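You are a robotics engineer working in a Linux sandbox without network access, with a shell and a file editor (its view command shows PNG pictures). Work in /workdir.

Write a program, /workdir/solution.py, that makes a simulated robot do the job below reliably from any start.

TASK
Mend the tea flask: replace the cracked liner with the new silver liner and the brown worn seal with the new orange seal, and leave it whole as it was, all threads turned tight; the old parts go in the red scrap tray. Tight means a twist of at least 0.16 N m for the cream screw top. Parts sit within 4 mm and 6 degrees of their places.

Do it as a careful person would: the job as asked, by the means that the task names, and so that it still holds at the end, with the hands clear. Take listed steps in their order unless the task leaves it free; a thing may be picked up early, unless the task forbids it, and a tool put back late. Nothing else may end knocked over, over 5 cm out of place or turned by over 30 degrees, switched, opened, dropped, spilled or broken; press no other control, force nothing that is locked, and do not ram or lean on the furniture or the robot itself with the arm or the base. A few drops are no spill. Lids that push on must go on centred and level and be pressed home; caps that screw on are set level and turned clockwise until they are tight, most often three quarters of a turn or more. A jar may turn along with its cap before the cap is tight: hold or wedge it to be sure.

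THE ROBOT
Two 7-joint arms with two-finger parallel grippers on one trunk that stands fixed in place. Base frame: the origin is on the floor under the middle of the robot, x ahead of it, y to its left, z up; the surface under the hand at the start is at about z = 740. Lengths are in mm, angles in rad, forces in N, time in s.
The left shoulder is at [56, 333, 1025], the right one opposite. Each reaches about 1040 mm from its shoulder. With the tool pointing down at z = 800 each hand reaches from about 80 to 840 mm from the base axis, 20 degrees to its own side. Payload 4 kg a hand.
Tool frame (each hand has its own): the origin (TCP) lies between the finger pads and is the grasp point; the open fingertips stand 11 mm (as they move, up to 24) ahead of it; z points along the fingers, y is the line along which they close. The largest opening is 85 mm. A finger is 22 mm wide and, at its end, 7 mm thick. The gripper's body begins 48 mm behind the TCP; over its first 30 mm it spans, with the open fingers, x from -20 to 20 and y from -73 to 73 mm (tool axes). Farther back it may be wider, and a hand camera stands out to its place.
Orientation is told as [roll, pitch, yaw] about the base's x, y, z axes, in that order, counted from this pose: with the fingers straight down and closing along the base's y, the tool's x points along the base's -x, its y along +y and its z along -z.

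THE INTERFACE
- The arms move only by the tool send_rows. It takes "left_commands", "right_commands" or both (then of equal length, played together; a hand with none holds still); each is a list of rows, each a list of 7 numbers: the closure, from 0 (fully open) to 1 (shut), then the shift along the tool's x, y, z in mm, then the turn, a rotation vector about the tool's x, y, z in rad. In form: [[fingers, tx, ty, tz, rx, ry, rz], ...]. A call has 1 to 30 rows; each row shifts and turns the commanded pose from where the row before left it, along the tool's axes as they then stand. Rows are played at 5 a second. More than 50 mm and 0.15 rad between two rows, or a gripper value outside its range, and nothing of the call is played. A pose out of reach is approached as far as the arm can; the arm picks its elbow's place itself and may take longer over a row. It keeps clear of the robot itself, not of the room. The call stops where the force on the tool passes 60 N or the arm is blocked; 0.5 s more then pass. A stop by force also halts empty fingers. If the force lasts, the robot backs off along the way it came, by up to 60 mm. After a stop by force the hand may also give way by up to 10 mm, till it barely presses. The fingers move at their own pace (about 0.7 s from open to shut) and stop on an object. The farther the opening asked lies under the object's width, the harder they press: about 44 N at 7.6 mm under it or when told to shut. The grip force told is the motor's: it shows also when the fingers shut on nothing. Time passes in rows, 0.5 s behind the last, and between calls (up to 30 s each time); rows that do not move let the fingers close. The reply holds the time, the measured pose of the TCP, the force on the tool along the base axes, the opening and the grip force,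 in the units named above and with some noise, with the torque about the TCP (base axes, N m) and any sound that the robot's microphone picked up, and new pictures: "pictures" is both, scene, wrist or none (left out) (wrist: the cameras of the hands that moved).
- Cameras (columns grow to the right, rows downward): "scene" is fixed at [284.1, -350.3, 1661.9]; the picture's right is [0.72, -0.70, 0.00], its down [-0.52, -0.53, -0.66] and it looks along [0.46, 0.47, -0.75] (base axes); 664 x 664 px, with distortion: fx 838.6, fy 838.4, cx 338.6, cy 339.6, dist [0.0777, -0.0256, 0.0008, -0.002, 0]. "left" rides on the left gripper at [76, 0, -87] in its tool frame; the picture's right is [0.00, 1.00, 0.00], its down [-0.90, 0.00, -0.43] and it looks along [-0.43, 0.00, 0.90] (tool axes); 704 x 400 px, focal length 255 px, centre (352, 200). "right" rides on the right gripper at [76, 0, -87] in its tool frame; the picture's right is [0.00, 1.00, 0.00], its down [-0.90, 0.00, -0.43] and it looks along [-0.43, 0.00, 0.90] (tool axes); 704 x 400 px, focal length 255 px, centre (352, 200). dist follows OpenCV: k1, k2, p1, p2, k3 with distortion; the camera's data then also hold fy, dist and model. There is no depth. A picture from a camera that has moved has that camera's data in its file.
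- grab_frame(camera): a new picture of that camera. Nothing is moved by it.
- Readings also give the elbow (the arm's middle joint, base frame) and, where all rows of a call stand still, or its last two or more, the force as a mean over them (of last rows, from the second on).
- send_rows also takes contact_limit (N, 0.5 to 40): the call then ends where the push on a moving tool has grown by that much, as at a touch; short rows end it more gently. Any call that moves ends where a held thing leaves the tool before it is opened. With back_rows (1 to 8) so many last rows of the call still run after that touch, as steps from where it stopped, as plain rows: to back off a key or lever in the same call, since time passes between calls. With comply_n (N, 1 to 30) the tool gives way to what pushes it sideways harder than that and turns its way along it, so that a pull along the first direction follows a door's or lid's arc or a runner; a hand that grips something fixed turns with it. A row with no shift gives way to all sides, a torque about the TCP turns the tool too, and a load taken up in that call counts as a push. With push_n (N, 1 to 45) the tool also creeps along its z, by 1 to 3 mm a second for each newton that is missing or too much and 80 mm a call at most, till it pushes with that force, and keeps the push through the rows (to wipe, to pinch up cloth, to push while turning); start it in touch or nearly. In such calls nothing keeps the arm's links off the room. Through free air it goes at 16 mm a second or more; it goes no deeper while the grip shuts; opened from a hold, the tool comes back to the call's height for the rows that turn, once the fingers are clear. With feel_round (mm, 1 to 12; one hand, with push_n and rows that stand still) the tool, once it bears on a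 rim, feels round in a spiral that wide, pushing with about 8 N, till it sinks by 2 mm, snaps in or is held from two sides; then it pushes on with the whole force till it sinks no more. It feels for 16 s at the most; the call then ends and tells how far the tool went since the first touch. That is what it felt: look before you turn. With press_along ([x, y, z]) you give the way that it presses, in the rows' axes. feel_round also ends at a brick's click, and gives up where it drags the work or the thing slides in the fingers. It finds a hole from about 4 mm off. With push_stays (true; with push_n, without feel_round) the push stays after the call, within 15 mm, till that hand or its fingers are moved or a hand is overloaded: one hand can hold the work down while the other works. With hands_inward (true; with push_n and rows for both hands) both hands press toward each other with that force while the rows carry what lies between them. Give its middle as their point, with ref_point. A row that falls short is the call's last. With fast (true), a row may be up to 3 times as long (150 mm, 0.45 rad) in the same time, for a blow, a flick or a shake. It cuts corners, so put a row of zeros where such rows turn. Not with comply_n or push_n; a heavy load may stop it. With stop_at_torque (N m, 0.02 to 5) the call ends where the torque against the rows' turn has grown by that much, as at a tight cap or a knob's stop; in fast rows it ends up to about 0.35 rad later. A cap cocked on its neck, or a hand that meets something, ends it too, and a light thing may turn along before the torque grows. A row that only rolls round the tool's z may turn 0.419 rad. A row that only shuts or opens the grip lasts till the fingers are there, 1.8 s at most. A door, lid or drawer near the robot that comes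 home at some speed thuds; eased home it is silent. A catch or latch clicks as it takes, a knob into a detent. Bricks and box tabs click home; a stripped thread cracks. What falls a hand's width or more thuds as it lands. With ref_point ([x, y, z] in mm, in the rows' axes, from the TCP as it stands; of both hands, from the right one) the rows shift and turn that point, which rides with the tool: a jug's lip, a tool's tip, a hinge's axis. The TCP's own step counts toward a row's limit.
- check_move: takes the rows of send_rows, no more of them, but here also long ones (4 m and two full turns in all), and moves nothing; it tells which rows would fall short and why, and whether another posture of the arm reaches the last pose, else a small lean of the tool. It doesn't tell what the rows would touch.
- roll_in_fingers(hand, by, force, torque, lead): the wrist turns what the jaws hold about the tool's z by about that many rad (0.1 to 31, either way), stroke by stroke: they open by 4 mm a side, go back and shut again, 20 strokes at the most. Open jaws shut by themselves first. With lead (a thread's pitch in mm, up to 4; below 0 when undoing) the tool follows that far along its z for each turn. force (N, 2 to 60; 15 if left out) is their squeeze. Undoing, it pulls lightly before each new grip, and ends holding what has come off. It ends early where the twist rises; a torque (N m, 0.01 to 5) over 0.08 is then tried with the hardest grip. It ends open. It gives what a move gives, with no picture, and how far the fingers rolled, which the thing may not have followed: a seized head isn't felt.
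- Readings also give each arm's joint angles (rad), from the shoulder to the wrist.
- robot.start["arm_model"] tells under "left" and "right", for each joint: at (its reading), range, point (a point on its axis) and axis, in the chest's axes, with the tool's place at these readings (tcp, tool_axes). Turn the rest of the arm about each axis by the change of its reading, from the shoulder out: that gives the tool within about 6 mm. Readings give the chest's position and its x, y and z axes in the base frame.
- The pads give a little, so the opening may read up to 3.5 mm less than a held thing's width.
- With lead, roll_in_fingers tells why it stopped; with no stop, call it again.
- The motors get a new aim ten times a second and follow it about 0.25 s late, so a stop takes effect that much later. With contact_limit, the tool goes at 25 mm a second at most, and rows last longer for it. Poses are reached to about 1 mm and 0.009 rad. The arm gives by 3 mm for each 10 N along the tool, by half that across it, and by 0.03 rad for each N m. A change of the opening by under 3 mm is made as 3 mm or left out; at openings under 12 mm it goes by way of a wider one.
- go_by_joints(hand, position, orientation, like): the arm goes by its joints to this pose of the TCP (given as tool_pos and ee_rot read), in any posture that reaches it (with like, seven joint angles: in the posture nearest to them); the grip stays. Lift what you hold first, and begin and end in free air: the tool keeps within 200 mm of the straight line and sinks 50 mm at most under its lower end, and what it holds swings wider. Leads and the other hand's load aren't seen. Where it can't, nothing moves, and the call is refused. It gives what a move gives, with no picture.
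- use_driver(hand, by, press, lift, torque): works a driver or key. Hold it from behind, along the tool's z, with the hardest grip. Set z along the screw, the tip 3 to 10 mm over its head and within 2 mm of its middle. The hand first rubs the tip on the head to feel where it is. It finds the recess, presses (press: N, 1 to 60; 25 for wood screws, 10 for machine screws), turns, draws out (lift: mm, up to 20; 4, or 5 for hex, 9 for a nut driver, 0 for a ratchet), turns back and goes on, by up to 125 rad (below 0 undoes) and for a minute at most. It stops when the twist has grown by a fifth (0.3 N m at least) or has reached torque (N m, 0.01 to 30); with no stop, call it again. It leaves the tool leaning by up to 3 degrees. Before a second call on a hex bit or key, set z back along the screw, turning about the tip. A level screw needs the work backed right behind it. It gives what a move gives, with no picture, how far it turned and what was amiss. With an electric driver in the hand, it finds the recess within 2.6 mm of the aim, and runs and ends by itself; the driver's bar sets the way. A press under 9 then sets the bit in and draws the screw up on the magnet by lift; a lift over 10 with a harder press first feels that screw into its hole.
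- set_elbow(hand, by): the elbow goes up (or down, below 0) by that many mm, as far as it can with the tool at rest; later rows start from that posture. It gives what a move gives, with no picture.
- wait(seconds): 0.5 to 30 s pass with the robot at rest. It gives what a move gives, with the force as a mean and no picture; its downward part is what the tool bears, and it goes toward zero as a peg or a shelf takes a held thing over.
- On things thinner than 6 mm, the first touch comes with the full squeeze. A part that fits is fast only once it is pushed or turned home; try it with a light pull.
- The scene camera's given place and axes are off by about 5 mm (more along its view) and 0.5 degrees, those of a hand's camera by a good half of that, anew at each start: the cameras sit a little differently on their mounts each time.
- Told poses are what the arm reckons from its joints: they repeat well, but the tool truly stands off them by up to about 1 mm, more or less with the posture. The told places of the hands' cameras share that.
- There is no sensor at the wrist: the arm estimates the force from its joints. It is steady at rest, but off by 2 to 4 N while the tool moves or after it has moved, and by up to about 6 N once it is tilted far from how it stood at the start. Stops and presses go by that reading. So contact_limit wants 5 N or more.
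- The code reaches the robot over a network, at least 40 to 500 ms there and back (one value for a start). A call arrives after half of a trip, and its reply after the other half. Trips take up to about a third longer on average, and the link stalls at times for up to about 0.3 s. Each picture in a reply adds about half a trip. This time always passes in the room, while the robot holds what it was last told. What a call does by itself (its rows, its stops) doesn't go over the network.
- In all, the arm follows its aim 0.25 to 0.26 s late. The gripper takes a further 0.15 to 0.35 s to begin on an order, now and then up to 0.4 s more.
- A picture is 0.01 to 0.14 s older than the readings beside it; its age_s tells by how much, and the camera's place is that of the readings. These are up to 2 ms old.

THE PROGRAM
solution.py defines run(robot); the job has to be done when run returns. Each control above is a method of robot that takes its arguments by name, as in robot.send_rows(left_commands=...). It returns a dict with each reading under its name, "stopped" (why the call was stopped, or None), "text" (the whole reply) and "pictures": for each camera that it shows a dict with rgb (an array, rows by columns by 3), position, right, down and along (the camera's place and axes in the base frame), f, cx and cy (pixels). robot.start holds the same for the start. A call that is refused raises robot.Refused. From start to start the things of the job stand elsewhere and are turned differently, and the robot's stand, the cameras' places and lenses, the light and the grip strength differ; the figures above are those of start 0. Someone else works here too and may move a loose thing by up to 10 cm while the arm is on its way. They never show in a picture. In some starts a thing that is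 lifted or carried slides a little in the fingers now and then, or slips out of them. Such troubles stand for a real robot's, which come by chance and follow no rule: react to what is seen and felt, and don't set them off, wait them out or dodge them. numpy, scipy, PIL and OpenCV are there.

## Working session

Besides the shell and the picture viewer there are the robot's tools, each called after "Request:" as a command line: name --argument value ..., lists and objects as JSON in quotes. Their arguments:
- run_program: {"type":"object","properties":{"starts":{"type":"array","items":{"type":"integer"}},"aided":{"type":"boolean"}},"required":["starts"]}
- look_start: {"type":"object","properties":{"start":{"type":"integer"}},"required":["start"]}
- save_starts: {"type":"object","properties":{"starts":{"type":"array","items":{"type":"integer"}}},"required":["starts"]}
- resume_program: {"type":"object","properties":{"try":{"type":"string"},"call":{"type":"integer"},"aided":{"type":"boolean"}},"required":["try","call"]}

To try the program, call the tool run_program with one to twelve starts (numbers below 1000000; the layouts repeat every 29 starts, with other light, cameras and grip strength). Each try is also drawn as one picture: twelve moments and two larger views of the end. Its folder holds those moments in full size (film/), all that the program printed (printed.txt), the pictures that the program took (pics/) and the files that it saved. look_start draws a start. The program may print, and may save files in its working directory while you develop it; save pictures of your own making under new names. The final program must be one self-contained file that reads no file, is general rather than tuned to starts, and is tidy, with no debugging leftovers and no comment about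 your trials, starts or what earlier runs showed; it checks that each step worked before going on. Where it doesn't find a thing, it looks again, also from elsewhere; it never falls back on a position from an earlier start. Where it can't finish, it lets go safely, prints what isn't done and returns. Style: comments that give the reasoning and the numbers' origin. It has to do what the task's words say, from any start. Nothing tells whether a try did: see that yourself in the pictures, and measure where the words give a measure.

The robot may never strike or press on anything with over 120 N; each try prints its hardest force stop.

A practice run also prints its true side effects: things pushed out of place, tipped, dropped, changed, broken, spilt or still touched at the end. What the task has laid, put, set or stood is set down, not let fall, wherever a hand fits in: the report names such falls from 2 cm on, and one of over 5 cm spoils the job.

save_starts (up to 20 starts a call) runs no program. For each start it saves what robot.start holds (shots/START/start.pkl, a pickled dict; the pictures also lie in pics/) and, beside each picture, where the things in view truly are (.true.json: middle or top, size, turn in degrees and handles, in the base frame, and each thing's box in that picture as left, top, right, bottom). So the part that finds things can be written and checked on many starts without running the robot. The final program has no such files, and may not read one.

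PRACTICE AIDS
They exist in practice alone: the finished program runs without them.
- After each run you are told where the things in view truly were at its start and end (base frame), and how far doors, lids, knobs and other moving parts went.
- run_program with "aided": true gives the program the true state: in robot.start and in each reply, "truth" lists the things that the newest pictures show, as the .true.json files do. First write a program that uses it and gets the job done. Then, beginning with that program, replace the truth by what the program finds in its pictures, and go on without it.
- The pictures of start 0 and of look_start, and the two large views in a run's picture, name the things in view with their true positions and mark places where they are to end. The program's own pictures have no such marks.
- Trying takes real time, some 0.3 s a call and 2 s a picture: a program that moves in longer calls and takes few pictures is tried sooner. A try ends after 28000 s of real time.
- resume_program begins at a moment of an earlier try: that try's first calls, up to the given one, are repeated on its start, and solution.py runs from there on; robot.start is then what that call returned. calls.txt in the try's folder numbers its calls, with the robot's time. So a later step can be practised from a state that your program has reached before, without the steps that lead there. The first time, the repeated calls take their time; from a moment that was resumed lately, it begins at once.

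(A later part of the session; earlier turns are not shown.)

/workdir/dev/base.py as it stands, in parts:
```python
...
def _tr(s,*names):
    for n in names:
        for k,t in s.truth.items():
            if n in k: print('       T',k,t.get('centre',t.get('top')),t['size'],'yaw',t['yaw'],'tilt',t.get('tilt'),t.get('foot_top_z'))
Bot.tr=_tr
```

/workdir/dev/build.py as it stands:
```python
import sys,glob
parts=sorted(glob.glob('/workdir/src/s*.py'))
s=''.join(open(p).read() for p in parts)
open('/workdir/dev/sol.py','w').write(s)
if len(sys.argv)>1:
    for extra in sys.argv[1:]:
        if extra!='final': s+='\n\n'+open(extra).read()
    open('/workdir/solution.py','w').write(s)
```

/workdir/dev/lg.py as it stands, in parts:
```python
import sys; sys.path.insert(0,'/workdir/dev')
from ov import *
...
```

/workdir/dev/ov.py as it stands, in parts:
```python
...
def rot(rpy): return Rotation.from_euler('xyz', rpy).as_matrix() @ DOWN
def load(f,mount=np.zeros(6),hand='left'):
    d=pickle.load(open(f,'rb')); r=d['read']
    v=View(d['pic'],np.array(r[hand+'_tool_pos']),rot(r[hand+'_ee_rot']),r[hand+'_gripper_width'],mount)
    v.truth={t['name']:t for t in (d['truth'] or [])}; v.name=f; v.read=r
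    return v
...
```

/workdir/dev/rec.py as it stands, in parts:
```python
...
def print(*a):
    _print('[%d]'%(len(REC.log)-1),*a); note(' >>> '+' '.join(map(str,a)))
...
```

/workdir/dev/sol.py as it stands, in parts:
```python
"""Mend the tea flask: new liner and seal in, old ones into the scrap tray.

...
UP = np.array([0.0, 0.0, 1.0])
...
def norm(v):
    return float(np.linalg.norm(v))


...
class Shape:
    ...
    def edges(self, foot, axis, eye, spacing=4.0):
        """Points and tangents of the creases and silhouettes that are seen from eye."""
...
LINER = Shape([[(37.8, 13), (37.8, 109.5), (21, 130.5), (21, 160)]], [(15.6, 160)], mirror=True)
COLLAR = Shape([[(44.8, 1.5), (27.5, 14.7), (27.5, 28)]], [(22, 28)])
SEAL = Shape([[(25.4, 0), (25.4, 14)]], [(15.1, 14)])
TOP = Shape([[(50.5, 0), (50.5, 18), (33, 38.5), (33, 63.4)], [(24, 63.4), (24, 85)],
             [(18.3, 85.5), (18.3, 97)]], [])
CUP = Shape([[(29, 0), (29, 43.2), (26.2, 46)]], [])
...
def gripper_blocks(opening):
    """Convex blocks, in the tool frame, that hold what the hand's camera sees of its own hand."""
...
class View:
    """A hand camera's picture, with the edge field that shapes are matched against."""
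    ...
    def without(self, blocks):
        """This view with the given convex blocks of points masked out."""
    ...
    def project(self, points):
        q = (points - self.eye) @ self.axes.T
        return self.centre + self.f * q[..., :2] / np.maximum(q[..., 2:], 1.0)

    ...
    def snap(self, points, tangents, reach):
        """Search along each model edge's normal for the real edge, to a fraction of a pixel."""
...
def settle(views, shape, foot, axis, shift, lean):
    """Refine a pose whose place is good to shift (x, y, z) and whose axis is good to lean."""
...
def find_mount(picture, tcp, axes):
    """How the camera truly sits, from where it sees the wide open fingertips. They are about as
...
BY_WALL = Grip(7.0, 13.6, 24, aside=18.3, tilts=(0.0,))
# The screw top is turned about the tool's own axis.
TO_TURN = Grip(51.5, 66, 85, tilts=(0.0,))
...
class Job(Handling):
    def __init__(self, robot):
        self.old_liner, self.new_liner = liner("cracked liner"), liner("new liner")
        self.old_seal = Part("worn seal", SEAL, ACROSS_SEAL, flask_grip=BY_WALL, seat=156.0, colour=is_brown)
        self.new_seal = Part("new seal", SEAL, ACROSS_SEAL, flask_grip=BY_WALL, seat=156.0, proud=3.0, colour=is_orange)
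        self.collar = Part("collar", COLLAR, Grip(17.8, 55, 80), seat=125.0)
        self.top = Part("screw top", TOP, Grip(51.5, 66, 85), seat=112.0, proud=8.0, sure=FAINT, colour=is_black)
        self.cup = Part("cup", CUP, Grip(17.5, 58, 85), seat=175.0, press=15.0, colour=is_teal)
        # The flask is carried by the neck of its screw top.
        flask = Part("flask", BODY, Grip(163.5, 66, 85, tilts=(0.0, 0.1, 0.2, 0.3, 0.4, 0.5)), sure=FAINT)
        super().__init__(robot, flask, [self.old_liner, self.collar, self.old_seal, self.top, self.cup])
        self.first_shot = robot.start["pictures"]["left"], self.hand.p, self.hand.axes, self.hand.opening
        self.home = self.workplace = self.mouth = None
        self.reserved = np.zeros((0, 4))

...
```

```bash
cd /workdir; python3 dev/build.py; cat > dev/mkhold.py <<'E'
"""in-hand samples: picture, hand pose, hold as taken (from the notes), truth"""
import sys,re; sys.path.insert(0,'/workdir/dev')
from lg import *
f=lambda s:np.array([float(x) for x in s.split()])
TN={'cup':'teal flask cup','screw top':'cream screw top','worn seal':'brown worn seal','new seal':'new orange seal','collar':'black collar','cracked liner':'cracked liner','new liner':'new silver liner','flask':'teal tea flask'}
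S=[];G=[]
for d in sorted(sum([glob.glob('/workdir/runs/%s*'%a) for a in sys.argv[1:]],[])):
    log=pickle.load(open(d+'/log.pkl','rb'))
    if len(log)<100: continue
    def reading(i):
        while not(isinstance(log[i][2],dict) and 'left_tool_pos' in log[i][2]): i-=1
        r=log[i][2]; return np.array(r['left_tool_pos']),rot(r['left_ee_rot']),r['left_gripper_width']
    def pic(i):
        v=dict(log[i][2]['pictures']['left']); v['rgb']=cv2.imdecode(v['rgb'],cv2.IMREAD_UNCHANGED); return v
    idx=[i for i,(n,k,r) in enumerate(log) if i==0 or n=='grab_frame'][:4]
    mount=np.median([find_mount(pic(i),*reading(i)[:2]) for i in idx],0)
    last=None;taken=None
    for l in open(d+'/notes.txt'):
        m=re.match(r'\[(\d+) \d+s\]\s+([a-z ]+) (\d\.\d\d) at \[(.*?)\] \[(.*?)\]',l)
        if m:
            i=int(m.group(1)); last=(m.group(2),f(m.group(4)),f(m.group(5)))
            T={t['name']:t for t in log[i][2].get('truth') or []}
            if log[i][0]=='grab_frame' and i>12 and TN[last[0]] in T: G.append(dict(run=d[-11:],i=i,name=last[0],foot=last[1],axis=last[2],pic=log[i][2]['pictures']['left'],hand=reading(i),mount=mount,truth=T[TN[last[0]]]))
        m=re.match(r'\[(\d+) \d+s\]\s+width',l)
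        if m: taken=(last,reading(int(m.group(1))),int(m.group(1)))
        m=re.match(r'\[(\d+) \d+s\]\s+in hand (\S+) \[(.*?)\] \[(.*?)\]',l)
        if m:
            i=int(m.group(1)); T={t['name']:t for t in log[i][2].get('truth') or []}
            if TN[taken[0][0]] in T and taken[0][0]!='flask': S.append(dict(run=d[-11:],i=i,taken=taken,pic=log[i][2]['pictures']['left'],hand=reading(i),mount=mount,truth=T[TN[taken[0][0]]],old=(f(m.group(3)),f(m.group(4)))))
pickle.dump(S,open('/tmp/hold.pkl','wb')); pickle.dump(G,open('/tmp/ground.pkl','wb')); print(len(S),len(G))
E
python3 dev/mkhold.py 033 034 036 038; cat > dev/shapes.py <<'E'
"""mean residual of each circle of a shape as (dr, dh), at the true height"""
import sys; sys.path.insert(0,'/workdir/dev')
from lg import *
import sol
np.set_printoptions(precision=2,suppress=True)
G=pickle.load(open('/tmp/ground.pkl','rb'))
SH={'cup':CUP,'screw top':TOP,'worn seal':SEAL,'new seal':SEAL,'collar':COLLAR,'cracked liner':LINER,'new liner':LINER}
acc={};zb={}
for g in G:
    if g['name'] not in SH or g['truth'].get('tilt',0)>0 or g['axis'][2]<0.95: continue
    sh=SH[g['name']]; c=np.array(g['truth']['centre'],float)
    if np.linalg.norm(c[:2]-g['foot'][:2])>5: continue
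    pic=dict(g['pic']); pic['rgb']=cv2.imdecode(pic['rgb'],cv2.IMREAD_UNCHANGED); p,A,w=g['hand']
    v=View(pic,g['mount']).without(p+gripper_blocks(w)@A.T)
    z=np.mean(g['truth']['foot_top_z'])-sh.height/2; z=g['truth']['foot_top_z'][0]
    if v.eye[2]-z-sh.height>220: continue
    on=z>760 or (sh is LINER and z<747.5 and z>744)
    s2=replace(sh,above=112.) if sh is LINER and on else sh
    if on: zb.setdefault(g['name'],[]).append(g['foot'][2]-z)
    foot,ax=settle([v],s2,np.r_[c[:2],z],UP,(2,2,0.01),0.001)
    pts,tan=s2.edges(foot,UP,v.eye,2.0); found,n,wt=v.snap(pts,tan,1.5)
    q=pts-foot; r=np.hypot(q[:,0],q[:,1]); e=((found-v.project(pts))*n).sum(1)
    J=np.c_[((v.project(pts+0.1*q*(1,1,0)/r[:,None])-v.project(pts))*n).sum(1),((v.project(pts+0.1*UP)-v.project(pts))*n).sum(1)]*10
    for (r0,h0) in sum(sh.outlines,sh.bores):
        k=(abs(r-r0)<1e-3)&(abs(q[:,2]-h0)<1e-3)&(abs(tan[:,2])<1e-6)
        a=acc.setdefault((g['name'] if sh is not LINER else 'liner',r0,h0),[np.zeros((2,2)),np.zeros(2),0,0])
        a[0]+=J[k].T@(J[k]*wt[k,None]); a[1]+=J[k].T@(wt[k]*e[k]); a[2]+=wt[k].sum(); a[3]+=k.sum()
for k,a in sorted(acc.items()):
    if a[3]>200: print(k,np.linalg.solve(a[0]+1e-3*np.eye(2),a[1]),'w %.2f'%(a[2]/a[3]))
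for k,v in zb.items(): print(k,'z bias %.1f sd %.1f'%(np.mean(v),np.std(v)),len(v))
E
python3 dev/shapes.py
```

```text
659 1307
('collar', 22, 28) [0.02 0.31] w 0.69
('collar', 27.5, 14.7) [0.07 0.22] w 0.77
('collar', 27.5, 28) [0.12 0.09] w 0.72
('collar', 44.8, 1.5) [0.1  0.34] w 0.83
('cup', 26.2, 46) [0.01 0.5 ] w 0.73
('cup', 29, 0) [-0.26 -1.84] w 0.83
('cup', 29, 43.2) [-0.   -0.18] w 0.93
('liner', 15.6, 160) [0.15 0.21] w 0.84
('liner', 21, 130.5) [0.02 0.25] w 0.63
('liner', 21, 160) [0.19 0.15] w 0.83
('liner', 37.8, 13) [0.03 2.46] w 0.49
('liner', 37.8, 109.5) [0.04 0.67] w 0.71
('new seal', 15.1, 14) [0.1  0.57] w 0.77
('new seal', 25.4, 0) [0.02 0.27] w 0.90
('new seal', 25.4, 14) [0.19 0.05] w 0.81
('screw top', 18.3, 85.5) [0.16 0.77] w 0.92
('screw top', 18.3, 97) [0.14 0.31] w 0.78
('screw top', 24, 63.4) [0.02 0.9 ] w 0.63
('screw top', 24, 85) [-0.16  0.69] w 0.54
('screw top', 33, 38.5) [-0.08 -0.73] w 0.68
('screw top', 33, 63.4) [0.12 0.16] w 0.64
('screw top', 50.5, 0) [-0.15  4.79] w 0.66
('screw top', 50.5, 18) [ 0.24 -0.2 ] w 0.66
('worn seal', 15.1, 14) [0.13 0.06] w 0.68
('worn seal', 25.4, 0) [0.15 1.07] w 0.86
('worn seal', 25.4, 14) [0.13 0.12] w 0.79
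screw top z bias 0.7 sd 0.6 115
worn seal z bias 0.7 sd 0.9 27
collar z bias 1.0 sd 0.9 58
cracked liner z bias 2.1 sd 0.8 29
new liner z bias 1.8 sd 0.8 35
new seal z bias 1.7 sd 0.6 58
cup z bias -0.3 sd 0.8 30
```

```bash
cd /workdir; ls; wc -l src/*.py; cat src/s1_head.py
```

```text
dev
pics
runs
shots
solution.py
src
start0
   97 src/s1_head.py
  321 src/s2_vision.py
  239 src/s3_hand.py
  266 src/s4_world.py
  400 src/s5_skills.py
  326 src/s6_job.py
 1649 total
"""Mend the tea flask: new liner and seal in, old ones into the scrap tray.

Lengths are in mm, angles in rad, forces in N, all in the base frame unless said otherwise.
"""
import copy
import math
from contextlib import suppress
from dataclasses import dataclass, replace
from functools import cached_property

import cv2
import numpy as np
from scipy.ndimage import maximum_filter1d
from scipy.spatial.transform import Rotation

UP = np.array([0.0, 0.0, 1.0])
DOWN = np.diag([-1.0, 1.0, -1.0])    # tool axes at roll = pitch = yaw = 0
TABLE = 740.0                        # given with the task
BOARD = TABLE + 9.0                  # the grey board that the job is laid out on
TRAY_FLOOR, TRAY_RIM = 4.0, 30.0     # over the tray's underside


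def norm(v):
    return float(np.linalg.norm(v))


def heading(angle):
    return np.stack([np.cos(angle), np.sin(angle), np.zeros_like(angle)], axis=-1)


def bearing(v):
    return np.arctan2(v[..., 1], v[..., 0])


def wrap(angle):
    return (angle + math.pi) % math.tau - math.pi


def apart(a, b):
    """Distance as seen from above."""
    return np.linalg.norm(a[..., :2] - b[..., :2], axis=-1)


def every(*lists):
    """All combinations of the lists' entries, as one flat array for each list."""
    return [a.ravel() for a in np.meshgrid(*lists, indexing="ij")]


def grid(centre, reach, step):
    """A level square of points around centre, as rows by columns by 3."""
    line = step * np.arange(-(reach // step), reach // step + 1)
    return centre + np.dstack([*np.meshgrid(line, line, indexing="ij"), np.zeros((len(line),) * 2)])


class Lost(Exception):
    """A thing is not to be found, from wherever the hand looks."""


class Trouble(Exception):
    """A step did not work out, and may be tried again."""


class NoWay(Trouble):
    """No pose of the hand does what is wanted."""


class Slipped(Trouble):
    """The held thing has left the fingers."""


@dataclass(frozen=True)
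class Pose:
    """A tool pose with level jaws, or an array of them. face is the bearing of the camera's side
    of the hand, and tilt leans the fingers from straight down toward that side."""
    p: np.ndarray
    face: float
    tilt: float = 0.0

    @property
    def axes(self):
        return tool_axes(self.face, self.tilt)

    def __getitem__(self, index):
        return Pose(self.p[index], self.face[index], self.tilt[index])

    def moved(self, shift):
        return replace(self, p=self.p + shift)

    def at_height(self, z):
        return self.moved((z - self.p[..., 2:]) * UP)


def tool_axes(face, tilt):
    """The tool's x, y and z as columns; face and tilt may be arrays."""
    cf, sf, ct, st = np.broadcast_arrays(np.cos(face), np.sin(face), np.cos(tilt), np.sin(tilt))
    rows = [[cf * ct, sf, cf * st], [sf * ct, -cf, sf * st], [st, 0 * st, -ct]]
    return np.moveaxis(np.array(rows), (0, 1), (-2, -1))
```

```bash
cd /workdir; cat src/s2_vision.py
```

```text
# ---------------------------------------------------------------- shapes

@dataclass(frozen=True)
class Shape:
    """A turned thing: outlines as (radius, height) corners from the foot up, and bore rims."""
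    outlines: list
    bores: list
    mirror: bool = False
    above: float = -1.0              # edges below this height are not looked for

    @cached_property
    def height(self):
        return max(outline[-1][1] for outline in self.outlines)

    @cached_property
    def radius(self):
        return max(r for outline in self.outlines for r, _ in outline)

    def plus(self, other, at):
        """This shape with another one on the same axis, its foot at the given height."""
        *outlines, bores = ([(r, h + at) for r, h in corners] for corners in (*other.outlines, other.bores))
        return Shape(self.outlines + outlines, self.bores + bores)

    def radius_at(self, h):
        return np.max([np.interp(h, *np.transpose(o)[::-1], left=0, right=0) for o in self.outlines], axis=0)

    def rest(self, axis):
        """The height of its middle over the ground that it rests on with this axis."""
        return max(r * norm(axis[:2]) + (self.height / 2 - h) * axis[2]
                   for outline in self.outlines for r, h in [(0, 0), *outline])

    def slices(self, foot, axis):
        """Centres and radii of cross sections, close enough together to stand for the solid."""
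        h = np.linspace(0, self.height, math.ceil(self.height / 14) + 1)
        radii = np.max([self.radius_at(h + d) for d in (-4, 0, 4)], axis=0)
        return foot + np.outer(h, axis), np.where(radii > 0, radii, self.radius)

    def rings(self, foot, axis, grow=0.0):
        """Ten points round each cross section."""
        centres, radii = self.slices(foot, axis)
        a = np.linspace(0, math.tau, 10, endpoint=False)
        circle = np.c_[np.cos(a), np.sin(a)] @ np.linalg.svd([axis])[2][1:]
        return centres[:, None] + (radii + grow)[:, None, None] * circle

    def hides(self, points, eye):
        """Which points the shape hides from eye, all in the shape's own frame."""
        rays = (eye - points) / np.linalg.norm(eye - points, axis=1, keepdims=True)
        march = points[:, None] + rays[:, None] * np.geomspace(1.5, 200, 18)[:, None]
        return (np.hypot(march[..., 0], march[..., 1]) < self.radius_at(march[..., 2]) - 0.4).any(axis=1)

    def edges(self, foot, axis, eye, spacing=4.0):
        """Points and tangents of the creases and silhouettes that are seen from eye."""
        level = (eye - foot) @ axis
        out = eye - foot - level * axis + 1e-6
        away = norm(out)
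        frame = np.array([out / away, np.cross(axis, out / away), axis])
        points, tangents = [], []
        for r, h in sum(self.outlines, self.bores):
            a = np.linspace(0, math.tau, max(12, int(math.tau * r / spacing)), endpoint=False)
            points.append(np.c_[r * np.cos(a), r * np.sin(a), np.full_like(a, h)])
            tangents.append(np.c_[-np.sin(a), np.cos(a), np.zeros_like(a)])
        for outline in self.outlines:
            for (r0, h0), (r1, h1) in zip(outline, outline[1:]):
                if h1 - h0 < 2 * spacing:
                    continue
                # The sight lines touch a cone where they touch its section at the eye's level.
                touch = (r0 + (r1 - r0) * (level - h0) / (h1 - h0)) / away
                if abs(touch) >= 1:
                    continue
                angles = [math.acos(touch), -math.acos(touch)]
                if self.mirror and r0 == r1 and abs(axis[2]) < 0.3:
                    # A lying mirror shows the table at its sides, up to a sharp horizon.
                    angles += [bearing(frame @ UP) / 2 + side * math.pi / 4 for side in (-1, 1)]
                for a in angles:
                    line = segment(r0 * heading(a) + h0 * UP, r1 * heading(a) + h1 * UP, spacing)
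                    points.append(line[0])
                    tangents.append(line[1])
        points, tangents = np.vstack(points), np.vstack(tangents)
        seen = ~self.hides(points, np.array([away, 0.0, level])) & (points[:, 2] > self.above)
        return foot + points[seen] @ frame, tangents[seen] @ frame


def segment(a, b, spacing):
    """Points and tangents between two ends."""
    a, b = np.array(a, float), np.array(b, float)
    t = np.linspace(0, 1, int(norm(b - a) / spacing) + 2)[1:-1, None]
    return a + t * (b - a), np.tile((b - a) / norm(b - a), (len(t), 1))


def joined(segments):
    return tuple(np.vstack(column) for column in zip(*segments))


# The parts as measured in calibrated pictures.
BODY = Shape([[(47, 0), (47, 107)], [(45.4, 107), (45.4, 125)]], [(41, 125)])
LINER = Shape([[(37.8, 13), (37.8, 109.5), (21, 130.5), (21, 160)]], [(15.6, 160)], mirror=True)
COLLAR = Shape([[(44.8, 1.5), (27.5, 14.7), (27.5, 28)]], [(22, 28)])
SEAL = Shape([[(25.4, 0), (25.4, 14)]], [(15.1, 14)])
TOP = Shape([[(50.5, 0), (50.5, 18), (33, 38.5), (33, 63.4)], [(24, 63.4), (24, 85)],
             [(18.3, 85.5), (18.3, 97)]], [])
CUP = Shape([[(29, 0), (29, 43.2), (26.2, 46)]], [])
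# The handle is a bent tube; its middle line as (distance from the flask's axis, height).
HANDLE, HANDLE_RADIUS = [(50, 98), (78, 98), (87, 89), (87, 30), (78, 21), (50, 21)], 7.0
HANDLE_ROOM = Shape([[(24, 0), (24, 105)]], [])


# ---------------------------------------------------------------- pictures

def finger_length(opening):
    """How far the fingertips stand ahead of the TCP: they swing forward as the jaws shut."""
    return float(np.interp(opening, [14, 41, 51, 58, 66, 85], [24, 22.6, 21, 19.5, 17.5, 11]))


def gripper_blocks(opening):
    """Convex blocks, in the tool frame, that hold what the hand's camera sees of its own hand."""
    half, tip = opening / 2, finger_length(opening)
    blocks = [[(x, y, z) for x in (-30, 30) for y in (-45, 45) for z in (-60, -75)]]
    for s in (-1, 1):
        pad = (half - 1, tip + 1), (half + 9, tip + 1), (half - 1, tip - 40), (half + 19, tip - 40)
        links = (half, tip - 40), (half + 19, tip - 38), (half + 36, -52), (min(half, 10), -60)
        blocks.append([(x, s * y, z) for x in (-12, 12) for y, z in pad])
        blocks.append([(x, s * y, z) for x in (-20, 20) for y, z in links])
    return np.array(blocks, float)


class View:
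    """A hand camera's picture, with the edge field that shapes are matched against."""

    def __init__(self, picture, mount):
        self.rgb = picture["rgb"]
        self.f, self.centre = picture["f"], np.array([picture["cx"], picture["cy"]]) - 0.5
        self.told_eye = np.array(picture["position"], float)
        self.told_axes = np.array([picture["right"], picture["down"], picture["along"]], float)
        self.remount(mount)
        self.open = np.pad(np.ones(np.array(self.rgb.shape[:2]) - 4, bool), 2)
        # The square root evens out the contrast of dark and bright parts.
        image = cv2.GaussianBlur(np.sqrt(self.rgb.astype(np.float32)), (0, 0), 0.7)
        gx = cv2.Scharr(image, cv2.CV_32F, 1, 0, scale=1 / 32)
        gy = cv2.Scharr(image, cv2.CV_32F, 0, 1, scale=1 / 32)
        self.tensor = np.dstack([(gx * gx).sum(2), (gx * gy).sum(2), (gy * gy).sum(2)])
        xx, xy, yy = np.moveaxis(self.tensor, 2, 0)
        # Most of a picture is plain, so the median gradient is the grain.
        self.grain = 4 * float(np.median(xx + yy)) + 1e-3
        # Edge direction as a doubled angle, of length 1 on any clear edge and 0 on plain ground.
        field = np.dstack([xx - yy, 2 * xy]) / (xx + yy + 3 * self.grain)[..., None]
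        self.field = cv2.GaussianBlur(field, (0, 0), 0.8)
        # Hue as log(red / green), log(green / blue) and log(green). The room is nearly grey, so the
        # median of these is the colour cast and the exposure.
        logs = np.log(cv2.GaussianBlur(self.rgb.astype(np.float32), (0, 0), 1.0) + 3)
        hue = np.dstack([logs[..., :2] - logs[..., 1:], logs[..., 1]])
        self.hue = hue - np.median(hue, axis=(0, 1))

    def remount(self, mount):
        """Correct the told camera pose by a shift and a turn in the camera's own axes."""
        self.eye = self.told_eye + mount[:3] @ self.told_axes
        self.axes = Rotation.from_rotvec(mount[3:]).as_matrix() @ self.told_axes

    def without(self, blocks):
        """This view with the given convex blocks of points masked out."""
        mask = np.zeros(self.open.shape, np.uint8)
        for block in blocks:
            if ((block - self.eye) @ self.axes[2]).min() > 5:
                cv2.fillConvexPoly(mask, cv2.convexHull(self.project(block).round().astype(np.int32)), 1)
        view = copy.copy(self)
        view.open = self.open & (cv2.dilate(mask, np.ones((5, 5), np.uint8)) == 0)
        return view

    def blurred(self, pixels):
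        """This view with wider edges, for a search in coarse steps."""
        view = copy.copy(self)
        view.field = cv2.GaussianBlur(self.field, (0, 0), pixels)
        return view

    def project(self, points):
        q = (points - self.eye) @ self.axes.T
        return self.centre + self.f * q[..., :2] / np.maximum(q[..., 2:], 1.0)

    def lookup(self, pixels):
        """Nearest pixel indices, and which of them are open to view."""
        column = np.clip(pixels[..., 0].round(), 0, self.open.shape[1] - 1).astype(int)
        row = np.clip(pixels[..., 1].round(), 0, self.open.shape[0] - 1).astype(int)
        return row, column, self.open[row, column]

    def hue_at(self, points):
        row, column, seen = self.lookup(self.project(points))
        return self.hue[row, column], seen

    def normals(self, points, tangents):
        along = self.project(points + 0.5 * tangents) - self.project(points - 0.5 * tangents)
        along /= np.linalg.norm(along, axis=-1, keepdims=True) + 1e-9
        return np.stack([-along[..., 1], along[..., 0]], axis=-1)

    def agreement(self, points, tangents, shifts=np.zeros((1, 3))):
        """For each shift of the model's edges: the share of them that the picture's edges run
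        along, and the share that is in view."""
        n = self.normals(points, tangents)
        doubled = np.c_[n[:, 0] ** 2 - n[:, 1] ** 2, 2 * n[:, 0] * n[:, 1]].astype(np.float32)
        row, column, seen = self.lookup(self.project(points + shifts[:, None]))
        match = np.einsum("spk,pk,sp->s", self.field[row, column], doubled, seen)
        return match / max(len(points), 1), seen.sum(1) / max(len(points), 1)

    def snap(self, points, tangents, reach):
        """Search along each model edge's normal for the real edge, to a fraction of a pixel."""
        pixels, n = self.project(points), self.normals(points, tangents)
        steps = np.arange(-math.ceil(reach) - 1, math.ceil(reach) + 1.01, 0.5)
        line = (pixels[:, None] + n[:, None] * steps[:, None]).astype(np.float32)
        xx, xy, yy = np.moveaxis(cv2.remap(self.tensor, line[..., 0], line[..., 1], cv2.INTER_CUBIC), 2, 0)
        across = xx * n[:, :1] ** 2 + 2 * xy * n[:, :1] * n[:, 1:] + yy * n[:, 1:] ** 2
        before, here, after = across[:, :-2], across[:, 1:-1], across[:, 2:]
        peak = (here >= before) & (here > after) & (here > 0.75 * (xx + yy)[:, 1:-1])
        worth = peak * here / (np.abs(here) + 3 * self.grain) * np.exp(-0.5 * (steps[1:-1] / reach) ** 2)
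        best = np.arange(len(points)), worth.argmax(1)
        bend = np.minimum(before[best] - 2 * here[best] + after[best], -1e-9)
        offset = steps[1:-1][best[1]] + np.clip(0.25 * (before[best] - after[best]) / bend, -0.5, 0.5)
        weight = worth[best] * (worth[best] > 0.15) * self.lookup(pixels)[2]
        return pixels + n * offset[:, None], n, weight


def score(match, seen):
    """The matching share of the edges in view. A thing that is mostly hidden can't score high."""
    return match / np.maximum(seen, 0.6)


def rate(views, shape, foot, axis):
    return float(score(*np.sum([view.agreement(*shape.edges(foot, axis, view.eye)) for view in views], axis=0))[0])


def scan(views, shape, feet, axis):
    """The score of the shape with its foot at each of the given places."""
    patches = np.unique(feet[:, :2] // 130, axis=0, return_inverse=True)[1].ravel()
    sums = np.zeros((2, len(feet)))
    # The outline changes little within a patch, so one model serves the whole of it.
    for patch in range(patches.max() + 1):
        here = patches == patch
        middle = feet[here].mean(0)
        for view in views:
            sums[:, here] += view.agreement(*shape.edges(middle, axis, view.eye, shape.radius / 4), feet[here] - middle)
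    return score(*sums)


def fit(views, edges, pose_of, start, spread, reaches=(4, 3, 2, 1.5, 1.2)):
    """Fit pose_of(parameters) = (foot, axis) so that edges(foot, axis, eye, spacing) lie on those
    in the views. spread says how far each parameter may be expected from its start value."""
    start, spread = np.array(start, float), np.array(spread, float)
    x = start.copy()
    for reach in reaches:
        foot, axis = pose_of(x)
        matches = []
        for view in views:
            points, tangents = edges(foot, axis, view.eye, 2.0)
            matches.append((view, points - foot, *view.snap(points, tangents, reach)))

        def misfit(y):
            foot_y, axis_y = pose_of(y)
            turn = np.cross(axis, axis_y)
            errors = [((view.project(foot_y + p + np.cross(turn, p)) - found) * n).sum(1)
                      for view, p, found, n, _ in matches]
            return np.concatenate(errors)

        weight = np.concatenate([m[4] for m in matches])
        for _ in range(3):
            e = misfit(x)
            jacobian = np.array([(misfit(x + d) - e) / 0.01 for d in np.diag(0.01 * spread)]).T
            w = weight / (1 + (e / (0.4 * reach)) ** 2)
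            step = np.linalg.solve(jacobian.T @ (jacobian * w[:, None]) + np.eye(len(x)),
                                   -jacobian.T @ (w * e) - (x - start) / spread)
            x = x + step * spread
    return x


def settle(views, shape, foot, axis, shift, lean):
    """Refine a pose whose place is good to shift (x, y, z) and whose axis is good to lean."""
    middle = foot + axis * shape.height / 2
    across = np.linalg.svd([axis])[2][1:]

    def pose_of(x):
        leant = (axis + x[3:] @ across) / norm(axis + x[3:] @ across)
        return middle + x[:3] - leant * shape.height / 2, leant

    return pose_of(fit(views, shape.edges, pose_of, np.zeros(5), [*shift, lean, lean]))


def find_mount(picture, tcp, axes):
    """How the camera truly sits, from where it sees the wide open fingertips. They are about as
    far from it as the work is, so the small tilt that they can't tell hardly matters."""
    # The pad's back edge and tip, and the finger's rounded end and outer edge, in the tool frame.
    outline = [((-10.6, 42.6, -20), (-10.6, 42.6, 6)), ((-8, 42.6, 9.6), (7, 42.6, 9.6)),
               ((11, 43.5, 6.3), (11, 49, 6.3)), ((11, 49.1, -2), (11, 49.1, 5))]
    points, tangents = joined(segment(*np.array(ends) * (1, s, 1), 0.7) for ends in outline for s in (-1, 1))
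    points, tangents = tcp + points @ axes.T, tangents @ axes.T
    view = View(picture, np.zeros(6))
    shifts = np.mgrid[-12:13, -12:13, -14:15].reshape(3, -1).T * (1, 1, 2)
    rough = shifts[view.agreement(points[::3], tangents[::3], -shifts @ view.axes)[0].argmax()]

    def pose_of(mount):
        view.remount(mount)
        return tcp, UP

    return fit([view], lambda *_: (points, tangents), pose_of, [*rough, 0, 0, 0],
               [4, 4, 8, 1e-4, 1e-4, 0.005], reaches=(3, 2, 1.5))


def find_handle(views, shape, foot, expected):
    """The bearing at which a handle on the flask matches the pictures best. Cream on the pale
    table shows so little that a bearing that is known from before gets a head start."""
    bearings, scores = (expected or 0.0) + np.radians(np.arange(0.0, 360, 2)), []
    for angle in bearings:
        corners = [r * heading(angle) + h * UP for r, h in HANDLE]
        middle, tangents = joined(segment(a, b, 3.0) for a, b in zip(corners, corners[1:]))
        sums = np.zeros((2, 1))
        for view in views:
            aside = np.cross(tangents, foot + middle - view.eye)
            aside *= HANDLE_RADIUS / (np.linalg.norm(aside, axis=1, keepdims=True) + 1e-9)
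            points = np.vstack([middle + aside, middle - aside])
            shown = ~shape.hides(points, view.eye - foot)
            sums += shown.mean() * np.array(view.agreement(foot + points[shown], np.vstack([tangents] * 2)[shown]))
        scores.append(score(*sums)[0])
    scores[0] += 0.0 if expected is None else 0.2
    return wrap(bearings[np.argmax(scores)])
```

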